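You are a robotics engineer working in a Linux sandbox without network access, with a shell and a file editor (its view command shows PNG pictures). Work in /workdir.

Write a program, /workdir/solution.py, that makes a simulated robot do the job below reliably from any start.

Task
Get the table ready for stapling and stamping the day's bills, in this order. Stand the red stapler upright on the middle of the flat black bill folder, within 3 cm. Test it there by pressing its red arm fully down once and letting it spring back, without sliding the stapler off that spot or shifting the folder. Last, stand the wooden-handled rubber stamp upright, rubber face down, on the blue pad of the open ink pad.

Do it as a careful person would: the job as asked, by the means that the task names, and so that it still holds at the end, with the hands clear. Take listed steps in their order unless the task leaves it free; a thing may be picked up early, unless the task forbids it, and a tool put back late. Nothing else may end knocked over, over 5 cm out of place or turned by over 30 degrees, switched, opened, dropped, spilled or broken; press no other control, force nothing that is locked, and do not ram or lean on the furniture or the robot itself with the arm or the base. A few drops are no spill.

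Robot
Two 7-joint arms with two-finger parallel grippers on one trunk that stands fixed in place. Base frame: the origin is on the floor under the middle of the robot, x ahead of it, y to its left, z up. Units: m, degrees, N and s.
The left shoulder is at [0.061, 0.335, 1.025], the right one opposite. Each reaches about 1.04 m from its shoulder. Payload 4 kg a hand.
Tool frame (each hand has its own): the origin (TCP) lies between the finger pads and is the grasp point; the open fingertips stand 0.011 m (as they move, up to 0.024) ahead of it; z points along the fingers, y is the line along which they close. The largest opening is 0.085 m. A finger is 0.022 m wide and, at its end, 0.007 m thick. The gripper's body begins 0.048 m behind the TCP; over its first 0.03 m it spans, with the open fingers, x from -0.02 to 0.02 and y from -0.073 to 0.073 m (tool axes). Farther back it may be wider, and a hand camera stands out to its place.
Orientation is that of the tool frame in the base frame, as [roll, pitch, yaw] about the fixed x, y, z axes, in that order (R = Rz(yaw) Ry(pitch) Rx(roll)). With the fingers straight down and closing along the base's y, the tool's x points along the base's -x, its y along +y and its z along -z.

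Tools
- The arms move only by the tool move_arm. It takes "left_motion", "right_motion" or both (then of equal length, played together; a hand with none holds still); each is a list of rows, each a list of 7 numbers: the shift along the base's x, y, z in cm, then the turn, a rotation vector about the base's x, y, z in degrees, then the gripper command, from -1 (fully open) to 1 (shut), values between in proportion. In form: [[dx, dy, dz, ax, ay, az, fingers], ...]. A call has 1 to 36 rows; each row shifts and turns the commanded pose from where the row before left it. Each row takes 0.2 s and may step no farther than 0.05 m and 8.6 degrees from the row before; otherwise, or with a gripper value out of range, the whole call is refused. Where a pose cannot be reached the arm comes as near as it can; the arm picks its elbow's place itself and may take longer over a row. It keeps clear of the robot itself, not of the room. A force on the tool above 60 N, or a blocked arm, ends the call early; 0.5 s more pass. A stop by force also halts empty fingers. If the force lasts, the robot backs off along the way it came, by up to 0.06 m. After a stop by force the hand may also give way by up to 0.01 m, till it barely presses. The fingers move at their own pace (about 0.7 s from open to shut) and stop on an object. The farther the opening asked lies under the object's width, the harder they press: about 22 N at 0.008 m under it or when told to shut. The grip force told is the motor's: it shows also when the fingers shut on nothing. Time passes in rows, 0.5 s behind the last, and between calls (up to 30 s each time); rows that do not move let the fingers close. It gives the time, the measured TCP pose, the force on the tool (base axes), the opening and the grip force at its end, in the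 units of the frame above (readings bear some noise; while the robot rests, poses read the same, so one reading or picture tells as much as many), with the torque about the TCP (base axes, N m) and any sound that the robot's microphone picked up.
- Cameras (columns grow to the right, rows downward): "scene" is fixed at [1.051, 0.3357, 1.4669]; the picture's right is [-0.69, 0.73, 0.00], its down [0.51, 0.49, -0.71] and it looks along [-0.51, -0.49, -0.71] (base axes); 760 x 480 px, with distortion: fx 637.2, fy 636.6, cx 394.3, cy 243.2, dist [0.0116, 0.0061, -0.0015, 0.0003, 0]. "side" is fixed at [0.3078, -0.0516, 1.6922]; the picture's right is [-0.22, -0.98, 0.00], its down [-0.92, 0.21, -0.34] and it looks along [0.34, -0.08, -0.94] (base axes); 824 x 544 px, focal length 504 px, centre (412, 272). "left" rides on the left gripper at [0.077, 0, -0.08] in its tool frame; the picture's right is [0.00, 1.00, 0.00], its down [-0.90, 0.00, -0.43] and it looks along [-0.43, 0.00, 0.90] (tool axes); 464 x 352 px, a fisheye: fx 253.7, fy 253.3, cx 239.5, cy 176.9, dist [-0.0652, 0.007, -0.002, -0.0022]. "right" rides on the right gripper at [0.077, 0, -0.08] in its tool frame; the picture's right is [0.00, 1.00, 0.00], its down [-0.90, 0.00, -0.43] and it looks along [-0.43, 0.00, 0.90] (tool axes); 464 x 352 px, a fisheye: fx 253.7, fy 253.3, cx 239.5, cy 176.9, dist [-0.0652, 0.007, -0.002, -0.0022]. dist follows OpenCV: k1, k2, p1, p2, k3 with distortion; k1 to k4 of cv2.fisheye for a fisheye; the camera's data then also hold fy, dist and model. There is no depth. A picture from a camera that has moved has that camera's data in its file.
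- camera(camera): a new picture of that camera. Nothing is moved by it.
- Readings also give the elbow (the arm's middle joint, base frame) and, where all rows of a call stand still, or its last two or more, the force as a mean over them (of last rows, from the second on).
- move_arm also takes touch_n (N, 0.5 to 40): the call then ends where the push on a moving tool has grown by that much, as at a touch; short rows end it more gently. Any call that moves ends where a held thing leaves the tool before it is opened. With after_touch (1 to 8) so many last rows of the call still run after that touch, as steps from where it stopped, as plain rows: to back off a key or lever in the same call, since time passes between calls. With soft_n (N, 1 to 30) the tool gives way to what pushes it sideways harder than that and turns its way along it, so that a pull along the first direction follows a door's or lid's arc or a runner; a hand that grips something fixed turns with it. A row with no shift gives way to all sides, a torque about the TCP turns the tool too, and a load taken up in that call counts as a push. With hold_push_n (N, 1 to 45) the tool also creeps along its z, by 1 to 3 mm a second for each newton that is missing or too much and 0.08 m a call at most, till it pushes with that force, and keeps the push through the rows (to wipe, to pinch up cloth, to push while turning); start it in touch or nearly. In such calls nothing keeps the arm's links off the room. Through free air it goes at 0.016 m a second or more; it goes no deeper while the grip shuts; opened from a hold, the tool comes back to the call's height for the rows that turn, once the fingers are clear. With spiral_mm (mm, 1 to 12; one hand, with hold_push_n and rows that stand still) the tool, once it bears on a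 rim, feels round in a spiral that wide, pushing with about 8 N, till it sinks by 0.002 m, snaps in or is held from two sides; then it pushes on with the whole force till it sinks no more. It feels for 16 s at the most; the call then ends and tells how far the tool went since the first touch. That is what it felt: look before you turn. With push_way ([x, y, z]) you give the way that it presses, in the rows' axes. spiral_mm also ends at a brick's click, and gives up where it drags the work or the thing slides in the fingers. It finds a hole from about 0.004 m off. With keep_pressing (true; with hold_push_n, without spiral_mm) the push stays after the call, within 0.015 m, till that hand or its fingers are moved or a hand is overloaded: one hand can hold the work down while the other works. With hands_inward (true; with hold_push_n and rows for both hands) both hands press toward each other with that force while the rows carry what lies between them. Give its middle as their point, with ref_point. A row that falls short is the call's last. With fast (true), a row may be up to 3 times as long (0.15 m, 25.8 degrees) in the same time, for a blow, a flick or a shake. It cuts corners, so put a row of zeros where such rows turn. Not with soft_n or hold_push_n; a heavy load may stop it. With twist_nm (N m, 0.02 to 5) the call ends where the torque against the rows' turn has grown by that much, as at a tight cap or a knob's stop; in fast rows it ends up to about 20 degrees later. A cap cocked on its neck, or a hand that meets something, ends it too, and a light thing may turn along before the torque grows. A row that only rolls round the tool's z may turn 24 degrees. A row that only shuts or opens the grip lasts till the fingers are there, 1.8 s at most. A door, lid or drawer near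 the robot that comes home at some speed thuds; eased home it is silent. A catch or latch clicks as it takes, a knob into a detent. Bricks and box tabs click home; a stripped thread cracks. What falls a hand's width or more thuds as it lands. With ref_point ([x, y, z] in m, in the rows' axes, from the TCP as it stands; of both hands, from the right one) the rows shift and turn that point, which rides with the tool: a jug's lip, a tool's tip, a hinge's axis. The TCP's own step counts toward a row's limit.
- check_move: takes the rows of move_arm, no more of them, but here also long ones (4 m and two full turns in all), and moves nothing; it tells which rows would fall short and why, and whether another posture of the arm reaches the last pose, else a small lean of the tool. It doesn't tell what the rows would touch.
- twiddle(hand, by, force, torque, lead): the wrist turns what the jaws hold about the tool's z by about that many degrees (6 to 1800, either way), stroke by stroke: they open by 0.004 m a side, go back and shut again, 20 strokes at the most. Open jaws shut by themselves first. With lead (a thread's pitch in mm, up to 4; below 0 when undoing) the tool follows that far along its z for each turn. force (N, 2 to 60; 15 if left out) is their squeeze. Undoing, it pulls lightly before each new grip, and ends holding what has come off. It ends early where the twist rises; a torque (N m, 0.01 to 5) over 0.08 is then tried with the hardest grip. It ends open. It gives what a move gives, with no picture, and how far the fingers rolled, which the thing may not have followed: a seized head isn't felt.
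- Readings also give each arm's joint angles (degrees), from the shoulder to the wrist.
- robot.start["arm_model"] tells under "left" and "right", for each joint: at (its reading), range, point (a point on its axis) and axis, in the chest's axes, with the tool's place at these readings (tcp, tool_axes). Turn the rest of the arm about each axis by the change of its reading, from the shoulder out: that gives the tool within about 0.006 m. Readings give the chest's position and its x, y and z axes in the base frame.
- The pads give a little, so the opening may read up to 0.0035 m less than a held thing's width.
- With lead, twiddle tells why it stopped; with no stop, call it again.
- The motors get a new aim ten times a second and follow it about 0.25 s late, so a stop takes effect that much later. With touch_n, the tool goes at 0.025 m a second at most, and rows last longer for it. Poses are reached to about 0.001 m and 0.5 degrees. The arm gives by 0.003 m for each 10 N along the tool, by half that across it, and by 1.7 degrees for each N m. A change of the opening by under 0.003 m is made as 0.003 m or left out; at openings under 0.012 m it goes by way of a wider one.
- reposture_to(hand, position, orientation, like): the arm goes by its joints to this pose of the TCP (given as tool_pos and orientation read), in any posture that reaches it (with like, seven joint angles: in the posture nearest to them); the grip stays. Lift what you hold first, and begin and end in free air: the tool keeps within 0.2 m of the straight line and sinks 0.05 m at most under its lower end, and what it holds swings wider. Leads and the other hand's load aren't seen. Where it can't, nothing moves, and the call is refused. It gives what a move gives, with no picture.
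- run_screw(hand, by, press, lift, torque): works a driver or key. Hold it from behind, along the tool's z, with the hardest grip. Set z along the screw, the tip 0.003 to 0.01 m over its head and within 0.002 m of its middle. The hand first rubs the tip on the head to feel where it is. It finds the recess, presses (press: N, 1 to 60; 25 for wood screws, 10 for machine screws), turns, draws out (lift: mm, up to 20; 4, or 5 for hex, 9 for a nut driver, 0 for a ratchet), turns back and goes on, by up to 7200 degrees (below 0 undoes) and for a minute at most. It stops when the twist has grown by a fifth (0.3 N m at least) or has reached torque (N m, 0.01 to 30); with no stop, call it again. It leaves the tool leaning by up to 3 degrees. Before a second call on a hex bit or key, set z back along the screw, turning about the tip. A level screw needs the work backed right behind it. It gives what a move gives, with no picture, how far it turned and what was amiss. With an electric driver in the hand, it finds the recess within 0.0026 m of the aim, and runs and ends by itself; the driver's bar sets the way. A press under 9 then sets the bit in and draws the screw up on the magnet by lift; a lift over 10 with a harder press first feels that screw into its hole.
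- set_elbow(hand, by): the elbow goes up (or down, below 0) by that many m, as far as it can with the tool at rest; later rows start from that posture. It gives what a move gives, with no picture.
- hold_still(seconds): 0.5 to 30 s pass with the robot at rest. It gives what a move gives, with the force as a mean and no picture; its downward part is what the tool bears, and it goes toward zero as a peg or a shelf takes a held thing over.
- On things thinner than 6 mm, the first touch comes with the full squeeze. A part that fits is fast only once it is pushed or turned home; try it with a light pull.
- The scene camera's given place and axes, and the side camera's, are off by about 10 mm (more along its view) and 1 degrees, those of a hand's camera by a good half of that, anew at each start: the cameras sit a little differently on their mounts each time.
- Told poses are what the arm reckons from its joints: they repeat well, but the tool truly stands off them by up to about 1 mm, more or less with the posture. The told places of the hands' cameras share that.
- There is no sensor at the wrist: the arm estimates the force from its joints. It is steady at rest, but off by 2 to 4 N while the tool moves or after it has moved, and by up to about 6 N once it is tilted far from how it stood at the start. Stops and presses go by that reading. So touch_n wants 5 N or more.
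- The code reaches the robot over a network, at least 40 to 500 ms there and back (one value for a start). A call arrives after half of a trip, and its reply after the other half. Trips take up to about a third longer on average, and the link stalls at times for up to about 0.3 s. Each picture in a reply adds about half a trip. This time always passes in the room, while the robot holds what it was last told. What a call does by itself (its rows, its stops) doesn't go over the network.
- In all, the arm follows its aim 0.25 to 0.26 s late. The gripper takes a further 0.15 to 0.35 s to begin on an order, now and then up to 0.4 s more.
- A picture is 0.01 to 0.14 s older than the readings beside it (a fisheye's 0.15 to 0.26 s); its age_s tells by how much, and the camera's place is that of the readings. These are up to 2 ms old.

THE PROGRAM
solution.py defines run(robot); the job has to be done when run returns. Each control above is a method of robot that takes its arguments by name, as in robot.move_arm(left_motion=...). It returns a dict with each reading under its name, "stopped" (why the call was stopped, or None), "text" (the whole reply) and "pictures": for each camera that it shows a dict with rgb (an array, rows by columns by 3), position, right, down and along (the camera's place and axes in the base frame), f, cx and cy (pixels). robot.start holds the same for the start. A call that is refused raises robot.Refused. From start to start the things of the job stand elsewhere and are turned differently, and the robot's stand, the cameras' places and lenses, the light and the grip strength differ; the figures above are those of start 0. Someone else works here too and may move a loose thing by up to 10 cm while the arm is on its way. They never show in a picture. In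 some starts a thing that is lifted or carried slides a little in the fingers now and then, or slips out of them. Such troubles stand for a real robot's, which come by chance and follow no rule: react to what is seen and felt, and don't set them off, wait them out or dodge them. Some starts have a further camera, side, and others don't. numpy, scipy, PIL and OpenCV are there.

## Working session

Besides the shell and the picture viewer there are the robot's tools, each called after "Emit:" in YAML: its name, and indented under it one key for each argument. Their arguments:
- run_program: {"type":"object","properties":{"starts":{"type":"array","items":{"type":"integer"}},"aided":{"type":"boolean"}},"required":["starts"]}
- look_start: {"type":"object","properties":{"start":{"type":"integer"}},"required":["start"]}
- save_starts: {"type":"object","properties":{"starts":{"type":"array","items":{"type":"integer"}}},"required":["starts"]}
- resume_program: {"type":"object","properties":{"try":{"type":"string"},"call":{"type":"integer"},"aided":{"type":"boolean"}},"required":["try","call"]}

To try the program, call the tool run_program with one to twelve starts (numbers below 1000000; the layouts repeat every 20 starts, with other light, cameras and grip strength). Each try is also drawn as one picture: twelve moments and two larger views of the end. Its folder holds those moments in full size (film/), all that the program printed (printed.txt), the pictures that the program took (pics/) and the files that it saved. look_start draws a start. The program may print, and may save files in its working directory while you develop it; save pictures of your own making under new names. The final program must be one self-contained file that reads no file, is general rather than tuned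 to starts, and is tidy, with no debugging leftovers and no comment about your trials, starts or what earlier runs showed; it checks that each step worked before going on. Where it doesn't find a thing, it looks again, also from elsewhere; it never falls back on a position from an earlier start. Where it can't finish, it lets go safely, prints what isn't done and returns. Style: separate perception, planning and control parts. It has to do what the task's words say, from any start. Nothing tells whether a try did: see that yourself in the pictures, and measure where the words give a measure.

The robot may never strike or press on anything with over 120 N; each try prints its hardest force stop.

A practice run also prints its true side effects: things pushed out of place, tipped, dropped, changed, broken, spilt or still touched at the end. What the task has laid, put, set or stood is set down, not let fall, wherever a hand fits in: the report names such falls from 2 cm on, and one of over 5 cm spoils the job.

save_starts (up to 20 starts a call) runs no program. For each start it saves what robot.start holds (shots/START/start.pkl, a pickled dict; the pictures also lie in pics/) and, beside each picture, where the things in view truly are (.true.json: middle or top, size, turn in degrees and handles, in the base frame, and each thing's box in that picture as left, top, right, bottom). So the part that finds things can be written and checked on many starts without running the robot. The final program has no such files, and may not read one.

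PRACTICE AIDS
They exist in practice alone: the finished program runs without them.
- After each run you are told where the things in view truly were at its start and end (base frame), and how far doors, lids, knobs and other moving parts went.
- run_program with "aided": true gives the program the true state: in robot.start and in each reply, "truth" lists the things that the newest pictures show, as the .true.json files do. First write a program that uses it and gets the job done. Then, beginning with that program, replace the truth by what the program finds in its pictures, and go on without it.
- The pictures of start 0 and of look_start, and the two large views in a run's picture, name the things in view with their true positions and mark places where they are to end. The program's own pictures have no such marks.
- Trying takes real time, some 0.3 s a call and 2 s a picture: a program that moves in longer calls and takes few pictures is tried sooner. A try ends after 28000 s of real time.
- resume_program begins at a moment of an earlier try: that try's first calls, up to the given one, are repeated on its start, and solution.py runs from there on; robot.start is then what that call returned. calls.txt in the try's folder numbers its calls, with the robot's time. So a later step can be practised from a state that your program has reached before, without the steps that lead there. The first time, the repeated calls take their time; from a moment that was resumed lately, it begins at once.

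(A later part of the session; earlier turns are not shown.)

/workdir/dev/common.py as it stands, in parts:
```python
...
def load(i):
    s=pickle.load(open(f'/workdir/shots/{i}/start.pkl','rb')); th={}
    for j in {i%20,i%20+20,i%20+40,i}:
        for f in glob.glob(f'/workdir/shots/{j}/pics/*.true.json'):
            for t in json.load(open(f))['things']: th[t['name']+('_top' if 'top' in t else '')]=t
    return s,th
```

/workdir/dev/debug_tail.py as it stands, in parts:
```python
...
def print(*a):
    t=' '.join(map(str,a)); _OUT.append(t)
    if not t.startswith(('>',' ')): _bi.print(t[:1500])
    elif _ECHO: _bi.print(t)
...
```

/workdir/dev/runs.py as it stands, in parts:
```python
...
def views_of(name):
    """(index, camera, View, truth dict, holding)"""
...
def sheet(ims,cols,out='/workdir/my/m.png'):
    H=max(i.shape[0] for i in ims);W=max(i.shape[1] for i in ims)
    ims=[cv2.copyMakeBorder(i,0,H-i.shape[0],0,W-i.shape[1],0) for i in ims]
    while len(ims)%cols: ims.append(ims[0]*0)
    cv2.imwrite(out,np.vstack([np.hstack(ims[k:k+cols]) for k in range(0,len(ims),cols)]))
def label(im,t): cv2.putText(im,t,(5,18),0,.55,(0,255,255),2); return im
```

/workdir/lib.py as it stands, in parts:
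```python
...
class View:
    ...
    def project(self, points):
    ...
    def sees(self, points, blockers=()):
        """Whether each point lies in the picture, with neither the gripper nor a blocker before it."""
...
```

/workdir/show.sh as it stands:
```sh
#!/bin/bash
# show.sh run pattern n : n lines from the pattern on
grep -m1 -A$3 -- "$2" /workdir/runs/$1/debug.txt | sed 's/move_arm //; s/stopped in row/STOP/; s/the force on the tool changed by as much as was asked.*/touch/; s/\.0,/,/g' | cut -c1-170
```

View /workdir/runs/013_start20/film.png

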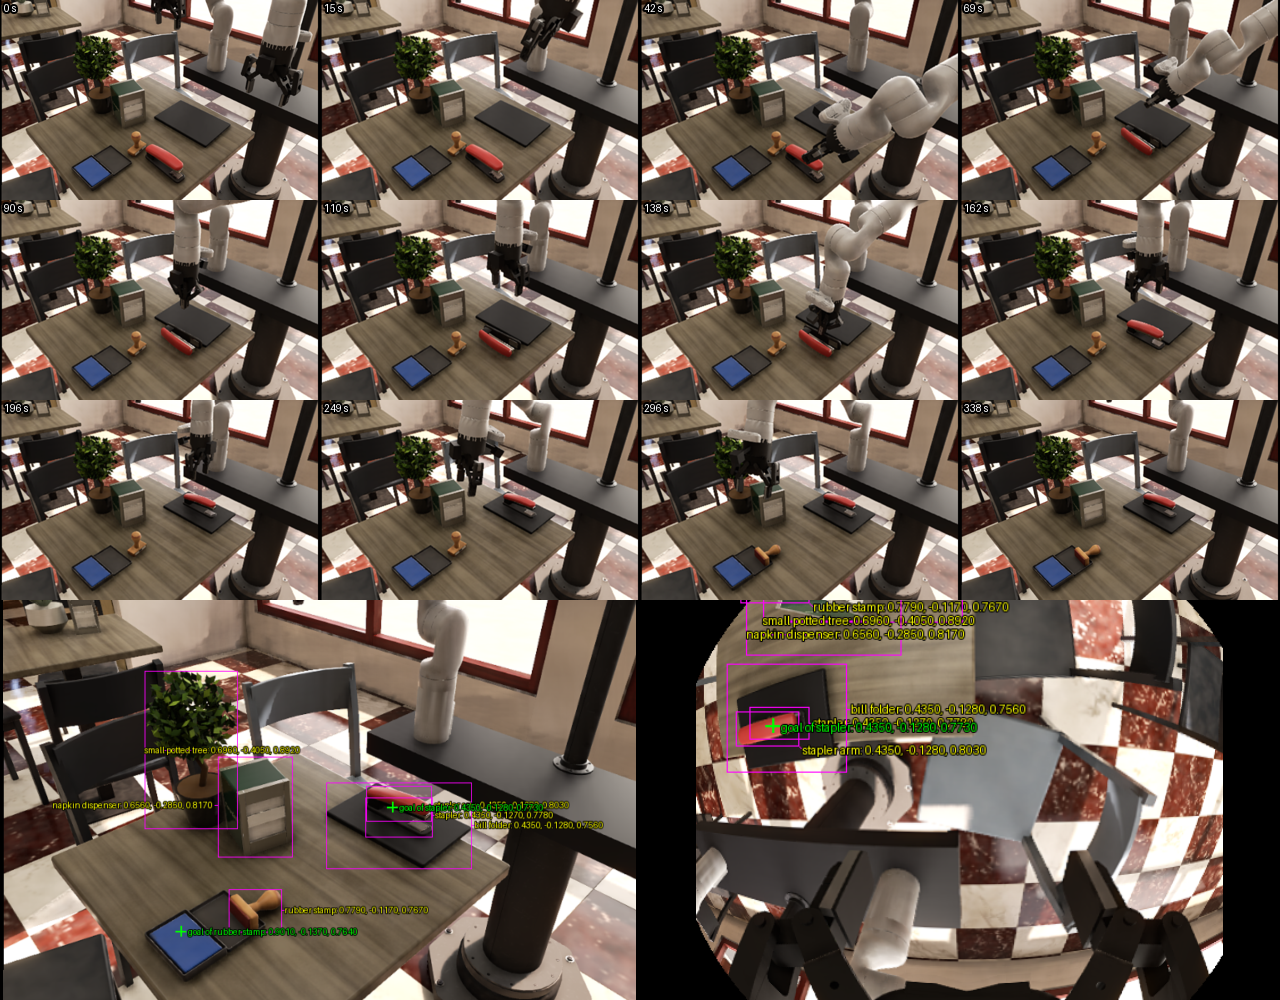

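```bash
cd /workdir && ./show.sh 013_start20 "#61 " 90 | grep -v "stamp@\|update\|ink pad@" | cut -c1-160; python - <<'EOF'
import pickle
L=pickle.load(open('runs/013_start20/log.pkl','rb')); last=None
for i,(m,kw,r) in enumerate(L):
    for x in r.get('truth') or []:
        if x['name']=='bill folder' and (x['centre'],x['yaw'])!=last: last=(x['centre'],x['yaw']); print(i,last)
EOF
```

```text
  #61 t143.7 left n26  pos[0.5502, -0.0587, 0.7992] rpy[170, -0, 8.0] F[0.7, -0.7, 0.1] w0.0000 g27  
  #62 t146.2 left n9  pos[0.5474, -0.0414, 0.8934] rpy[170, -0, 8.0] F[-0.6, -1, 0.6] w0.0000 g27  
  #63 t148.0 left n1  pos[0.5473, -0.0415, 0.893] rpy[170, -0, 8.0] F[-0.6, -0.9, 0.7] w0.0851 g0  
> study ['stapler']
  #64 t149.8 left n5  pos[0.6065, -0.0566, 0.9599] rpy[-180, 0, 0.0] F[-0.5, -1.5, 0.1] w0.0851 g0  
  #65 camera left
      stapler@(0.589,-0.057,0.750) h96 tilt0 fit0.94 sh1.00 m0.82 ERR(-1,-1,0)/-0 ttilt0
      bill folder@(0.491,-0.102,0.750) h4 tilt0 fit0.95 sh0.59 m0.00 ERR(0,0,0)/-1 ttilt0
> plan_transfer ['stapler', 'bill folder']
> work_with ['left']
> study ['bill folder']
  #66 t154.0 left n6  pos[0.4903, -0.1013, 0.9902] rpy[-180, 0, 0.0] F[-1.1, -0.5, -0.6] w0.0851 g0  
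  #67 camera left
      stapler@(0.590,-0.057,0.750) h96 tilt0 fit0.94 sh1.00 m0.82 ERR(-0,-1,0)/0 ttilt0
      bill folder@(0.492,-0.102,0.750) h4 tilt0 fit0.93 sh1.00 m0.00 ERR(1,0,0)/-1 ttilt0
> study ['stapler']
  #68 t156.9 left n6  pos[0.5897, -0.0573, 0.9892] rpy[180, 0, -0.0] F[0.1, -0.7, -0.2] w0.0851 g0  
  #69 camera left
      stapler@(0.590,-0.057,0.750) h96 tilt0 fit0.97 sh1.00 m0.82 ERR(-0,-1,0)/-0 ttilt0
      bill folder@(0.491,-0.102,0.750) h4 tilt0 fit0.95 sh0.69 m0.00 ERR(0,0,0)/-1 ttilt0
  #70 t162.2 left n17  pos[0.59, -0.0576, 0.9311] rpy[-180, 0, -100.0] F[-0.9, -0.2, 0.7] w0.0851 g0  
  #71 camera left
      stapler@(0.590,-0.058,0.750) h96 tilt0 fit0.91 sh1.00 m0.82 ERR(0,-2,0)/0 ttilt0
      bill folder@(0.492,-0.103,0.750) h4 tilt0 fit0.84 sh0.76 m0.00 ERR(1,-1,0)/-1 ttilt0
> plan_transfer ['stapler', 'bill folder']
> work_with ['left']
> hover ['', 'stapler']
  #72 t165.9 left n5  pos[0.5908, -0.0602, 0.8859] rpy[-180, 0, -84.0] F[-1.5, 0.1, 0.0] w0.0851 g0  
  #73 camera left
      stapler@(0.590,-0.058,0.750) h96 tilt0 fit0.83 sh1.00 m0.82 ERR(0,-2,0)/-0 ttilt0
      bill folder@(0.491,-0.102,0.750) h4 tilt0 fit0.97 sh0.62 m0.00 ERR(0,-0,0)/-1 ttilt0
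  #74 t168.7 left n1  pos[0.5907, -0.0603, 0.886] rpy[-180, 0, -84.0] F[-1.1, 0.4, 0.1] w0.0644 g0  
  #75 t169.9 left n3  pos[0.5898, -0.0609, 0.8861] rpy[180, -0, -85.0] F[-0.5, -0.5, 0.8] w0.0644 g0  
  #76 t174.8 left n21 {'touch_n': 6.0} pos[0.5896, -0.0616, 0.7897] rpy[-180, 0, -84.0] F[-0.6, -0.6, -0.6] w0.0644 g0  
  #77 camera left
  #78 t176.5 left n1  pos[0.5898, -0.0609, 0.7899] rpy[-180, 0, -84.0] F[-0.5, -0.5, -0.2] w0.0348 g34  
  #79 t178.3 left n6  pos[0.5904, -0.0607, 0.8264] rpy[-180, 0, -84.0] F[-1.5, -2, -2.3] w0.0348 g34  
> bring_to ['stapler', 'bill folder']
> check_load []
  #80 camera left
    in hand 0.1s stapler@(0.590,-0.057,0.787) h96 tilt1 fit0.95 sh0.40 m0.00 ERR(0,-1,1)/-0 ttilt0 moved[0.2, 0.4, 1.7] turned[-1, -0, -0.1]
  #81 t181.4 left n9  pos[0.4911, -0.1077, 0.8267] rpy[-180, 1, -86.0] F[0.6, -0.5, 3.9] w0.0355 g34  
> check_load []
  #82 camera left
    in hand 0.0s stapler@(0.491,-0.101,0.764) h95 tilt2 fit0.96 sh0.54 m0.00 ERR(0,-2,2)/-0 ttilt0 moved[0.1, 2.6, -23.8] turned[-1.6, 0.3, 0.2]
  #83 t183.7 left n6  pos[0.4415, -0.1327, 0.8451] rpy[-180, 3, -87.0] F[-1.2, -0.7, -2.1] w0.0355 g34  
> check_load []
  #84 camera left
    in hand 0.1s stapler@(0.442,-0.124,0.782) h93 tilt0 fit0.96 sh0.53 m0.00 ERR(-0,-2,1)/0 ttilt2 moved[-0.1, 0.4, -0.3] turned[-0.1, -0.3, 0.0]
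      bill folder@(0.434,-0.126,0.750) h2 tilt0 fit0.81 sh0.66 m0.00 ERR(-0,-0,0)/0 ttilt0
  #85 t185.4 left n3  pos[0.4341, -0.135, 0.8481] rpy[-180, 3, -88.0] F[0.1, 0.2, -2.6] w0.0355 g34  
> check_load []
  #86 camera left
    in hand 0.1s stapler@(0.435,-0.125,0.786) h93 tilt1 fit0.96 sh0.54 m0.00 ERR(0,-1,2)/-0 ttilt2 moved[0.4, 0.3, 0.5] turned[0.3, -0.3, -0.1]
      bill folder@(0.434,-0.126,0.750) h2 tilt0 fit0.84 sh0.66 m0.00 ERR(0,-0,0)/0 ttilt0
> set_down ['']
  #87 t187.4 left n4  pos[0.4336, -0.1357, 0.8384] rpy[180, 3, -88.0] F[-1.2, -0.5, -0.2] w0.0355 g34  
  #88 t190.1 left n19 {'touch_n': 5.0} pos[0.4341, -0.1352, 0.8269] rpy[180, 2, -88.0] F[-1.8, -0.8, -1.8] w0.0355 g34 STOP 10 (left hand): touch
  #89 t191.6 left n18 {'touch_n': 5.0} pos[0.4341, -0.1352, 0.8267] rpy[180, 2, -88.0] F[-1, -0.5, -0.9] w0.0355 g33 STOP 4 (left hand): touch
  #90 t193.1 left n1  pos[0.4342, -0.1353, 0.8267] rpy[-180, 2, -88.0] F[-0.5, -0.2, -0.2] w0.0640 g0  
  #91 t195.5 left n9  pos[0.4337, -0.1393, 0.9222] rpy[-180, 2, -88.0] F[-0.5, 0.1, 0.4] w0.0640 g0  
  #92 t196.8 left n1  pos[0.4337, -0.1391, 0.9217] rpy[-180, 2, -88.0] F[-0.4, 0.4, 0.8] w0.0847 g0  
> confirm ['stapler', 'bill folder']
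  #93 camera left
      stapler@(0.434,-0.127,0.762) h92 tilt0 fit0.83 sh1.00 m0.00 ERR(0,-1,0)/-0 ttilt0
      bill folder@(0.434,-0.128,0.750) h2 tilt0 fit0.71 sh0.94 m0.00 ERR(-1,-1,0)/0 ttilt0
> test_stapler []
> stand ['stapler', 'bill folder']
> confirm ['stapler', 'bill folder']
  #94 camera left
      stapler@(0.435,-0.127,0.762) h92 tilt0 fit0.83 sh1.00 m0.00 ERR(1,-1,0)/-0 ttilt0
      bill folder@(0.435,-0.128,0.750) h2 tilt0 fit0.73 sh0.94 m0.00 ERR(-0,-1,0)/0 ttilt0
> point_at_stapler ['']
> hover ['', 'stapler']
  #95 t201.6 left n4  pos[0.4335, -0.0765, 0.9387] rpy[180, -0, -88.0] F[0.2, -1.4, -1.1] w0.0847 g0  
0 ([0.506, -0.1, 0.756], -176.0)
28 ([0.505, -0.1, 0.756], -176.0)
45 ([0.498, -0.102, 0.756], -175.0)
61 ([0.491, -0.102, 0.756], -175.0)
81 ([0.442, -0.123, 0.756], -176.0)
83 ([0.434, -0.126, 0.756], -178.0)
88 ([0.434, -0.127, 0.756], -178.0)
89 ([0.435, -0.127, 0.756], -178.0)
112 ([0.435, -0.128, 0.756], -178.0)
```

```bash
cd /workdir && export OMP_NUM_THREADS=1 OPENBLAS_NUM_THREADS=1 && for s in 20 27 21; do ./show.sh 013_start$s "SABOTAGE stamp" 90 | grep  "stamp@\|Setback\|GONE\|NONE" | cut -c1-150 | head -14; echo; done; cat > my/v5.py <<'EOF'
import sys; sys.path.insert(0,'dev')
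from runs import *
ims=[]
for run in ('013_start20','013_start27','013_start21'):
    L=[(i,v,th) for i,c,v,th,hold in views_of(run) if c in('left','right') and not hold and th.get('rubber stamp',{}).get('tilt',0)>40 and v.sees(np.array([th['rubber stamp']['centre']]))[0]]
    L.sort(key=lambda a:np.linalg.norm(a[1].eye-a[2]['rubber stamp']['centre']))
    for i,v,th in (L[0],L[len(L)//2],L[-1]):
        cpos=np.array(th['rubber stamp']['centre']); x,y=np.clip(v.project(cpos).astype(int),[110,80],[354,272])
        ims.append(label(cv2.resize(v.raw[y-80:y+80,x-110:x+110,::-1],None,fx=2,fy=2,interpolation=cv2.INTER_CUBIC),f'{run} #{i}'))
    print(th['rubber stamp'],th['ink pad_top'],th.get('ink pad'))
sheet(ims,3)
EOF
python my/v5.py
```

```text
Setback: sabotage.
      GONE stamp
      stamp@(0.819,-0.120,0.766) h87 tilt90 fit0.59 sh1.00 m0.72 ERR(1,-1,-1)/1 ttilt94
    plan transfer 0.9s NONE
    plan transfer 3.9s NONE
Setback: no hand can reach the stamp.
      stamp@(0.818,-0.121,0.766) h87 tilt90 fit0.57 sh1.00 m0.72 ERR(-0,-2,-1)/1 ttilt94
    plan transfer 0.9s NONE
    plan transfer 4.0s NONE
Setback: no hand can reach the stamp.
      stamp@(0.818,-0.120,0.766) h87 tilt90 fit0.61 sh1.00 m0.72 ERR(1,-1,-1)/1 ttilt94
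    plan transfer 1.0s NONE
    plan transfer 3.7s NONE
Setback: no hand can reach the stamp.

Setback: sabotage.
      stamp@(0.586,-0.147,0.766) h13 tilt90 fit0.50 sh1.00 m0.43 ERR(2,-17,-11)/2 ttilt82
    plan transfer 0.2s NONE
    plan transfer 3.0s NONE
Setback: no hand can reach the stamp.
      stamp@(0.585,-0.148,0.766) h13 tilt90 fit0.48 sh1.00 m0.43 ERR(2,-17,-11)/2 ttilt82
    plan transfer 0.2s NONE
    plan transfer 3.0s NONE
Setback: no hand can reach the stamp.
      stamp@(0.585,-0.148,0.766) h14 tilt90 fit0.46 sh1.00 m0.43 ERR(2,-17,-11)/3 ttilt82
    plan transfer 0.2s NONE
    plan transfer 3.0s NONE
Setback: no hand can reach the stamp.
      stamp@(0.586,-0.148,0.766) h12 tilt90 fit0.49 sh1.00 m0.43 ERR(3,-17,-11)/1 ttilt82

Setback: sabotage.
      GONE napkin dispenser
      stamp@(0.800,0.039,0.750) h87 tilt0 fit0.52 sh1.00 m0.68 ERR(6,-6,-5)/0 ttilt13
      stamp@(0.798,0.037,0.750) h91 tilt0 fit0.45 sh1.00 m0.68 ERR(4,-8,-5)/4 ttilt13
      stamp@(0.800,0.042,0.750) h82 tilt0 fit0.51 sh1.00 m0.68 ERR(6,-3,-5)/-5 ttilt13
    plan overview 0.6s NONE
    plan overview 0.5s NONE
    plan overview 0.6s NONE
    plan overview 0.4s NONE
    plan overview 0.6s NONE
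    plan overview 0.5s NONE
Setback: the stamp can't be found.
      GONE napkin dispenser
      stamp@(0.801,0.041,0.750) h86 tilt0 fit0.63 sh1.00 m0.68 ERR(7,-4,-5)/-1 ttilt13

{'name': 'rubber stamp', 'centre': [0.779, -0.117, 0.767], 'size': [0.062, 0.032, 0.078], 'yaw': -94.0, 'tilt': 94, 'foot_top_z': [0.749, 0.786], 'handles': [[0.757, -0.116, 0.766]]} {'name': 'ink pad', 'top': [0.901, -0.137, 0.764], 'size': [0.096, 0.058], 'yaw': 92.0} {'name': 'ink pad', 'centre': [0.865, -0.138, 0.758], 'size': [0.11, 0.144, 0.016], 'yaw': 92.0, 'tilt': 0, 'foot_top_z': [0.75, 0.766]}
{'name': 'rubber stamp', 'centre': [0.592, -0.169, 0.777], 'size': [0.062, 0.032, 0.078], 'yaw': -169.0, 'tilt': 82, 'foot_top_z': [0.753, 0.801], 'handles': [[0.596, -0.191, 0.78]]} {'name': 'ink pad', 'top': [0.624, -0.201, 0.764], 'size': [0.096, 0.058], 'yaw': 2.0} {'name': 'ink pad', 'centre': [0.623, -0.165, 0.758], 'size': [0.11, 0.144, 0.016], 'yaw': 2.0, 'tilt': 0, 'foot_top_z': [0.75, 0.766]}Traceback (most recent call last):
  File "/workdir/my/v5.py", line 7, in <module>
    for i,v,th in (L[0],L[len(L)//2],L[-1]):
                   ~^^^
IndexError: list index out of range
```

View /workdir/my/m.png

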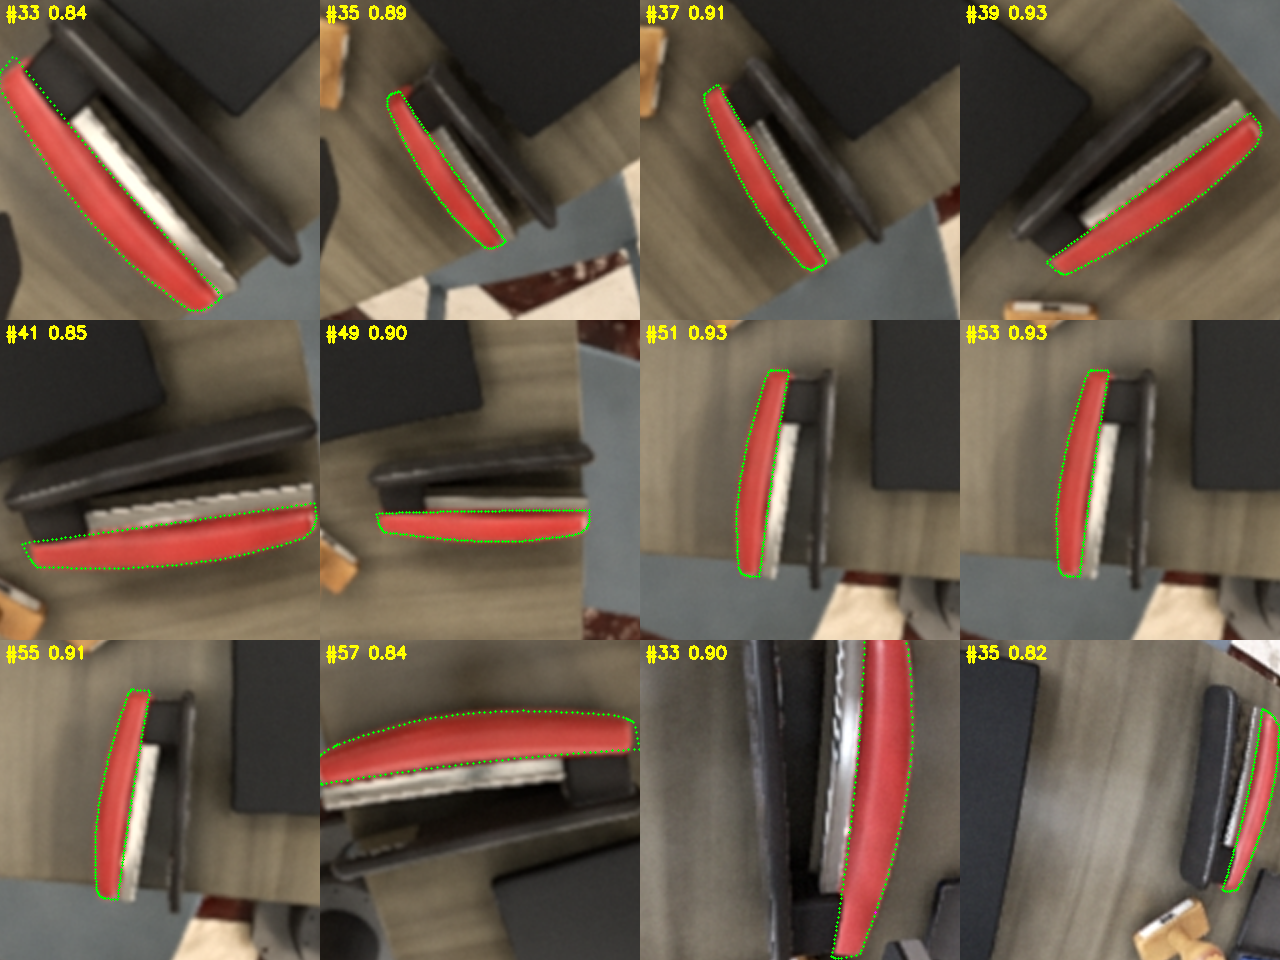

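```bash
cd /workdir && wc -l src/* dev/*.py && cat build.sh && cat src/a_geometry.py src/b_shapes.py
```

```text
   113 src/a_geometry.py
   136 src/b_shapes.py
   484 src/c_perception.py
   452 src/d_planning.py
   150 src/e_control.py
   316 src/f_job.py
    12 dev/allviews.py
    25 dev/colours.py
     7 dev/common.py
    78 dev/debug_tail.py
     5 dev/ed.py
    29 dev/iktest.py
    15 dev/layouts.py
    21 dev/replay_views.py
    43 dev/runs.py
   110 dev/shape.py
    19 dev/show_false.py
    29 dev/test_detect.py
    44 dev/test_plan.py
    21 dev/test_survey.py
  2109 total
#!/bin/bash
# ./build.sh -> lib.py ; ./build.sh debug [sabotage tuple] -> solution.py with the debugging appendix ; ./build.sh final -> solution.py
cd /workdir; cat src/*.py > lib.py
[ "$1" = debug ] && { cat lib.py dev/debug_tail.py > solution.py; [ -n "$2" ] && echo "_SABOTAGE=$2" >> solution.py; }
[ "$1" = final ] && cp lib.py solution.py
exit 0
"""Get a table ready for stapling and stamping bills.

The stapler is stood on the middle of the bill folder and pressed once, then the
rubber stamp is stood on the blue ink pad.

The file has five parts: geometry, the shapes of the things, perception, planning
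and control, followed by the job itself.  Lengths are in metres, angles in degrees
unless a name says otherwise, and a pose is a 4 x 4 matrix in the base frame.
"""
from dataclasses import dataclass, field
from itertools import product
from typing import Callable

import cv2
import numpy as np
from scipy import ndimage
from scipy.optimize import least_squares
from scipy.spatial.transform import Rotation


# =============================================================================
# Geometry
# =============================================================================

def shift(x=0.0, y=0.0, z=0.0):
    pose = np.eye(4)
    pose[:3, 3] = x, y, z
    return pose


def spin(rotvec):
    """Pose that turns by a rotation vector given in radians."""
    pose = np.eye(4)
    pose[:3, :3] = cv2.Rodrigues(np.asarray(rotvec, float))[0]
    return pose


def turn(axis, degrees):
    return spin(np.eye(3)["xyz".index(axis)] * np.radians(degrees))


def rotvec_between(start, end):
    """Rotation vector (radians, base axes) that turns one pose into another."""
    return Rotation.from_matrix(end[:3, :3] @ start[:3, :3].T).as_rotvec()


def swing(start, end):
    """The angle between the orientations of two poses, or of arrays of them."""
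    trace = (start[..., :3, :3] * end[..., :3, :3]).sum(axis=(-2, -1))
    return np.degrees(np.arccos(np.clip((trace - 1) / 2, -1, 1)))


def turned_about(pose, rotation, point):
    return shift(*point) @ rotation @ shift(*-np.asarray(point)) @ pose


def apply(pose, points):
    return np.asarray(points) @ pose[:3, :3].T + pose[:3, 3]


def unit(vectors):
    return vectors / (np.linalg.norm(vectors, axis=-1, keepdims=True) + 1e-12)


def heading(pose):
    """Direction of the pose's x axis, seen from above."""
    return np.degrees(np.arctan2(pose[1, 0], pose[0, 0]))


def wrap(degrees, period=360.0):
    return (degrees + period / 2) % period - period / 2


def apart(first, second):
    """Level distance between two poses."""
    return float(np.linalg.norm(first[:2, 3] - second[:2, 3]))


@dataclass
class Box:
    """A cuboid, with the pose of its middle, its half sizes and the radius of its edges."""
    pose: np.ndarray
    half: np.ndarray
    rounding: float = 0.0

    @classmethod
    def spanning(cls, xs, ys, zs, rounding=0.0):
        ends = np.array([xs, ys, zs], float)
        return cls(shift(*ends.mean(axis=1)), np.ptp(ends, axis=1) / 2, rounding)

    def moved(self, pose):
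        return Box(pose @ self.pose, self.half, self.rounding)

    def corners(self):
        return apply(self.pose, np.array(list(product((-1, 1), repeat=3))) * self.half)

    def local(self, points):
        return (points - self.pose[:3, 3]) @ self.pose[:3, :3]

    def distance(self, points):
        """Signed distance of points from the surface."""
        beyond = np.abs(self.local(points)) - self.half + self.rounding
        return np.linalg.norm(np.maximum(beyond, 0), axis=-1) + np.minimum(beyond.max(axis=-1), 0) - self.rounding

    def hides(self, eye, points):
        """Whether the box lies between the eye and each point."""
        start = self.local(eye)
        way = self.local(points) - start + 1e-12
        near, far = (-self.half - start) / way, (self.half - start) / way
        enter, leave = np.minimum(near, far).max(axis=-1), np.maximum(near, far).min(axis=-1)
        return (enter < leave) & (enter < 0.98) & (leave > 0)


# =============================================================================
# The things: shapes and colours.  Each has its origin under its middle.
# =============================================================================

TABLE_HEIGHT = 0.75
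SAFE_HEIGHT = TABLE_HEIGHT + 0.37       # a hand up here is above everything on the table
WORK_AREA = Box.spanning((0.15, 1.15), (-0.65, 0.65), (TABLE_HEIGHT, TABLE_HEIGHT))

FOLDER_THICKNESS = 0.012
PAD_HEIGHT = 0.014
STAPLER_WIDTH = 0.038
STAPLER_PLATE = 0.008
SHELL_MIDDLE = np.array([0.0, 0.0, 0.04])
SHELL_UP = unit(np.array([-0.12, 0.0, 1.0]))       # the stapler's red shell rises toward its nose
STAPLER_HINGE = np.array([-0.059, 0.0, 0.024])
STAPLER_PRESS_SPOT = np.array([0.050, 0.0, 0.057])
STAPLER_STROKE = 9.0
KNOB_MIDDLE = np.array([0.0, 0.0, 0.060])
KNOB_WIDTH = 0.032


def redness(r, g, b):
    return (r - g - np.abs(g - b) - 25) / 55


def blueness(r, g, b):
    return (b - (r + g) / 2 - 25) / 45


def woodiness(r, g, b):
    warmth = np.log((r + 10) / (b + 10))
    hue = (g - b) / np.maximum(r - b, 5)
    orange = np.clip((hue - 0.18) / 0.17, 0, 1) * np.clip((1.0 - hue) / 0.15, 0, 1) * np.clip((r - 35) / 30, 0, 1)
    tinted = np.minimum((np.log((r + 10) / (g + 10)) - 0.08) / 0.2 * np.clip((r - 45) / 30, 0, 1), 1)
    by_blue = ndimage.uniform_filter(ndimage.maximum_filter(np.clip(blueness(r, g, b), 0, 1), 31), 5)
    # Wood turns lilac where it mirrors the blue pad.
    return ndimage.grey_closing(np.maximum((warmth * orange - 0.27) / 0.40, (tinted + 0.2) * by_blue - 0.2), 5)


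def blackness(r, g, b):
    """Darker and less yellow than the table.  In the sun, black shines as brightly as wood, but stays grey."""
    red, yellow = np.log((r + 10) / (g + 10)), np.log((g + 10) / (b + 10))
    tone = yellow + 0.16 * np.log(g + 10)
    table = (red > 0) & (red < 0.2) & (yellow > 0.6 * red) & (g > 50)
    table_tone = np.median(tone[table & (yellow >= np.median(yellow[table]))]) if table.any() else 0.9
    return (table_tone - tone) / 0.28


def leafiness(r, g, b):
    return ndimage.gaussian_filter((np.minimum(g - b, 3 * (g - r)) / (g + 25) - 0.08) / 0.25, 1.5)


def tin_greenness(r, g, b):
    return (np.minimum(g - r, 2 * (b - r) + 12) / (g + 20) - 0.04) / 0.14 * np.clip((g - b + 2) / 6, 0, 1)


def lathed(profile, sides=20):
    """Vertices of a round body from (radius, height) pairs."""
    around = np.linspace(0, 2 * np.pi, sides, endpoint=False)
    return np.array([(r * np.cos(a), r * np.sin(a), z) for r, z in profile for a in around])


def arched(sections):
    """Vertices of a shell from (x, half width, lower edge, crest) cross-sections."""
    over = np.linspace(0, np.pi, 11)
    across, up = np.sign(np.cos(over)) * np.abs(np.cos(over)) ** 0.39, np.abs(np.sin(over)) ** 0.39
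    return np.array([(x, half * y, low + (top - low) * z) for x, half, low, top in sections for y, z in zip(across, up)])


@dataclass(eq=False)
class Kind:
    name: str
    colour: Callable        # picture channels -> about 1 on the thing, 0 beside it
    parts: list             # vertices of the convex parts that have this colour
    bulk: list              # boxes that enclose the whole thing
    grain: float            # cell size for searching it
    period: float           # the turn about z after which it looks the same
    fallen: list = field(default_factory=list)      # ways it can lie when tipped over
    labels: list = field(default_factory=list)      # boxes in which a label may cover the colour
    crisp: bool = True      # whether its outline is sharp enough to be traced


STAPLER = Kind(
    "stapler", redness,
    parts=[arched([(-0.0718, 0.0101, 0.0264, 0.0386), (-0.0678, 0.0163, 0.0284, 0.0403),
                   (-0.0518, 0.0170, 0.0310, 0.0442), (-0.0268, 0.0176, 0.0362, 0.0502),
                   (-0.0018, 0.0177, 0.0402, 0.0547), (0.0231, 0.0177, 0.0428, 0.0572),
                   (0.0481, 0.0170, 0.0449, 0.0569), (0.0601, 0.0158, 0.0454, 0.0566),
                   (0.0661, 0.0116, 0.0430, 0.0550), (0.0691, 0.0055, 0.0425, 0.0523)])],
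    bulk=[Box.spanning((-0.075, 0.075), (-0.019, 0.019), (0, 0.057))],
    grain=0.003, period=360,
    fallen=[shift(z=0.019) @ turn("x", side * 92) @ shift(z=-0.02) for side in (1, -1)])
STAMP = Kind(
    "stamp", woodiness,
    parts=[Box.spanning((-0.0305, 0.0305), (-0.0146, 0.0146), (0.003, 0.0145)).corners(),
           lathed([(0.008, 0.014), (0.0073, 0.036)]),
           lathed([(0.007, 0.034), (0.0133, 0.050), (0.0158, 0.056), (0.0157, 0.062),
                   (0.0138, 0.068), (0.0080, 0.073), (0.0020, 0.0758)])],
    bulk=[Box.spanning((-0.031, 0.031), (-0.016, 0.016), (0, 0.018)),
          Box.spanning((-0.015, 0.015), (-0.015, 0.015), (0.018, 0.078))],
    grain=0.002, period=180,
    fallen=[shift(z=0.016) @ turn("x", side * 90) @ shift(z=-0.03) for side in (1, -1)],
    labels=[Box.spanning((-0.027, 0.027), (-0.016, 0.016), (0, 0.01))])
FOLDER = Kind(
    "bill folder", blackness,
    parts=[np.vstack([Box.spanning((-0.076, 0.076), (-0.116, 0.116), (0, FOLDER_THICKNESS)).corners(),
                      Box.spanning((-0.079, 0.079), (-0.119, 0.119), (0.003, 0.008)).corners()])],
    bulk=[Box.spanning((-0.08, 0.08), (-0.12, 0.12), (0, FOLDER_THICKNESS))],
    grain=0.005, period=180)
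PAD = Kind(
    "ink pad", blueness,
    parts=[Box.spanning((-0.05, 0.05), (-0.031, 0.031), (0.0125, 0.013)).corners()],
    bulk=[Box.spanning((-0.055, 0.055), (-0.108, 0.108), (0, 0.012)),      # the lid may lie on either side
          Box.spanning((-0.055, 0.055), (-0.036, 0.036), (0, 0.016))],
    grain=0.003, period=180)
TREE = Kind(
    "potted tree", leafiness,
    parts=[lathed([(0.075 * np.cos(a), 0.21 + 0.075 * np.sin(a)) for a in np.linspace(-1.4, 1.4, 7)], 12)],
    bulk=[Box.spanning((-0.08, 0.08), (-0.08, 0.08), (0.13, 0.295), rounding=0.07),
          Box.spanning((-0.055, 0.055), (-0.055, 0.055), (-0.04, 0.125), rounding=0.04)],
    grain=0.006, period=10, crisp=False)
DISPENSER = Kind(
    "napkin dispenser", tin_greenness,
    parts=[Box.spanning((-0.047, 0.047), (-0.04, 0.04), (0.115, 0.135)).corners()],
    bulk=[Box.spanning((-0.055, 0.055), (-0.055, 0.055), (-0.01, 0.14), rounding=0.01)],
    grain=0.004, period=180, crisp=False)

JOB_KINDS = (STAPLER, FOLDER, STAMP, PAD)
KINDS = JOB_KINDS + (TREE, DISPENSER)


def fingertip_reach(opening):
    """How far the fingertips stand ahead of the TCP."""
    return np.interp(opening, (0, 0.02, 0.04, 0.06, 0.085), (0.0245, 0.0242, 0.0225, 0.019, 0.011))
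```

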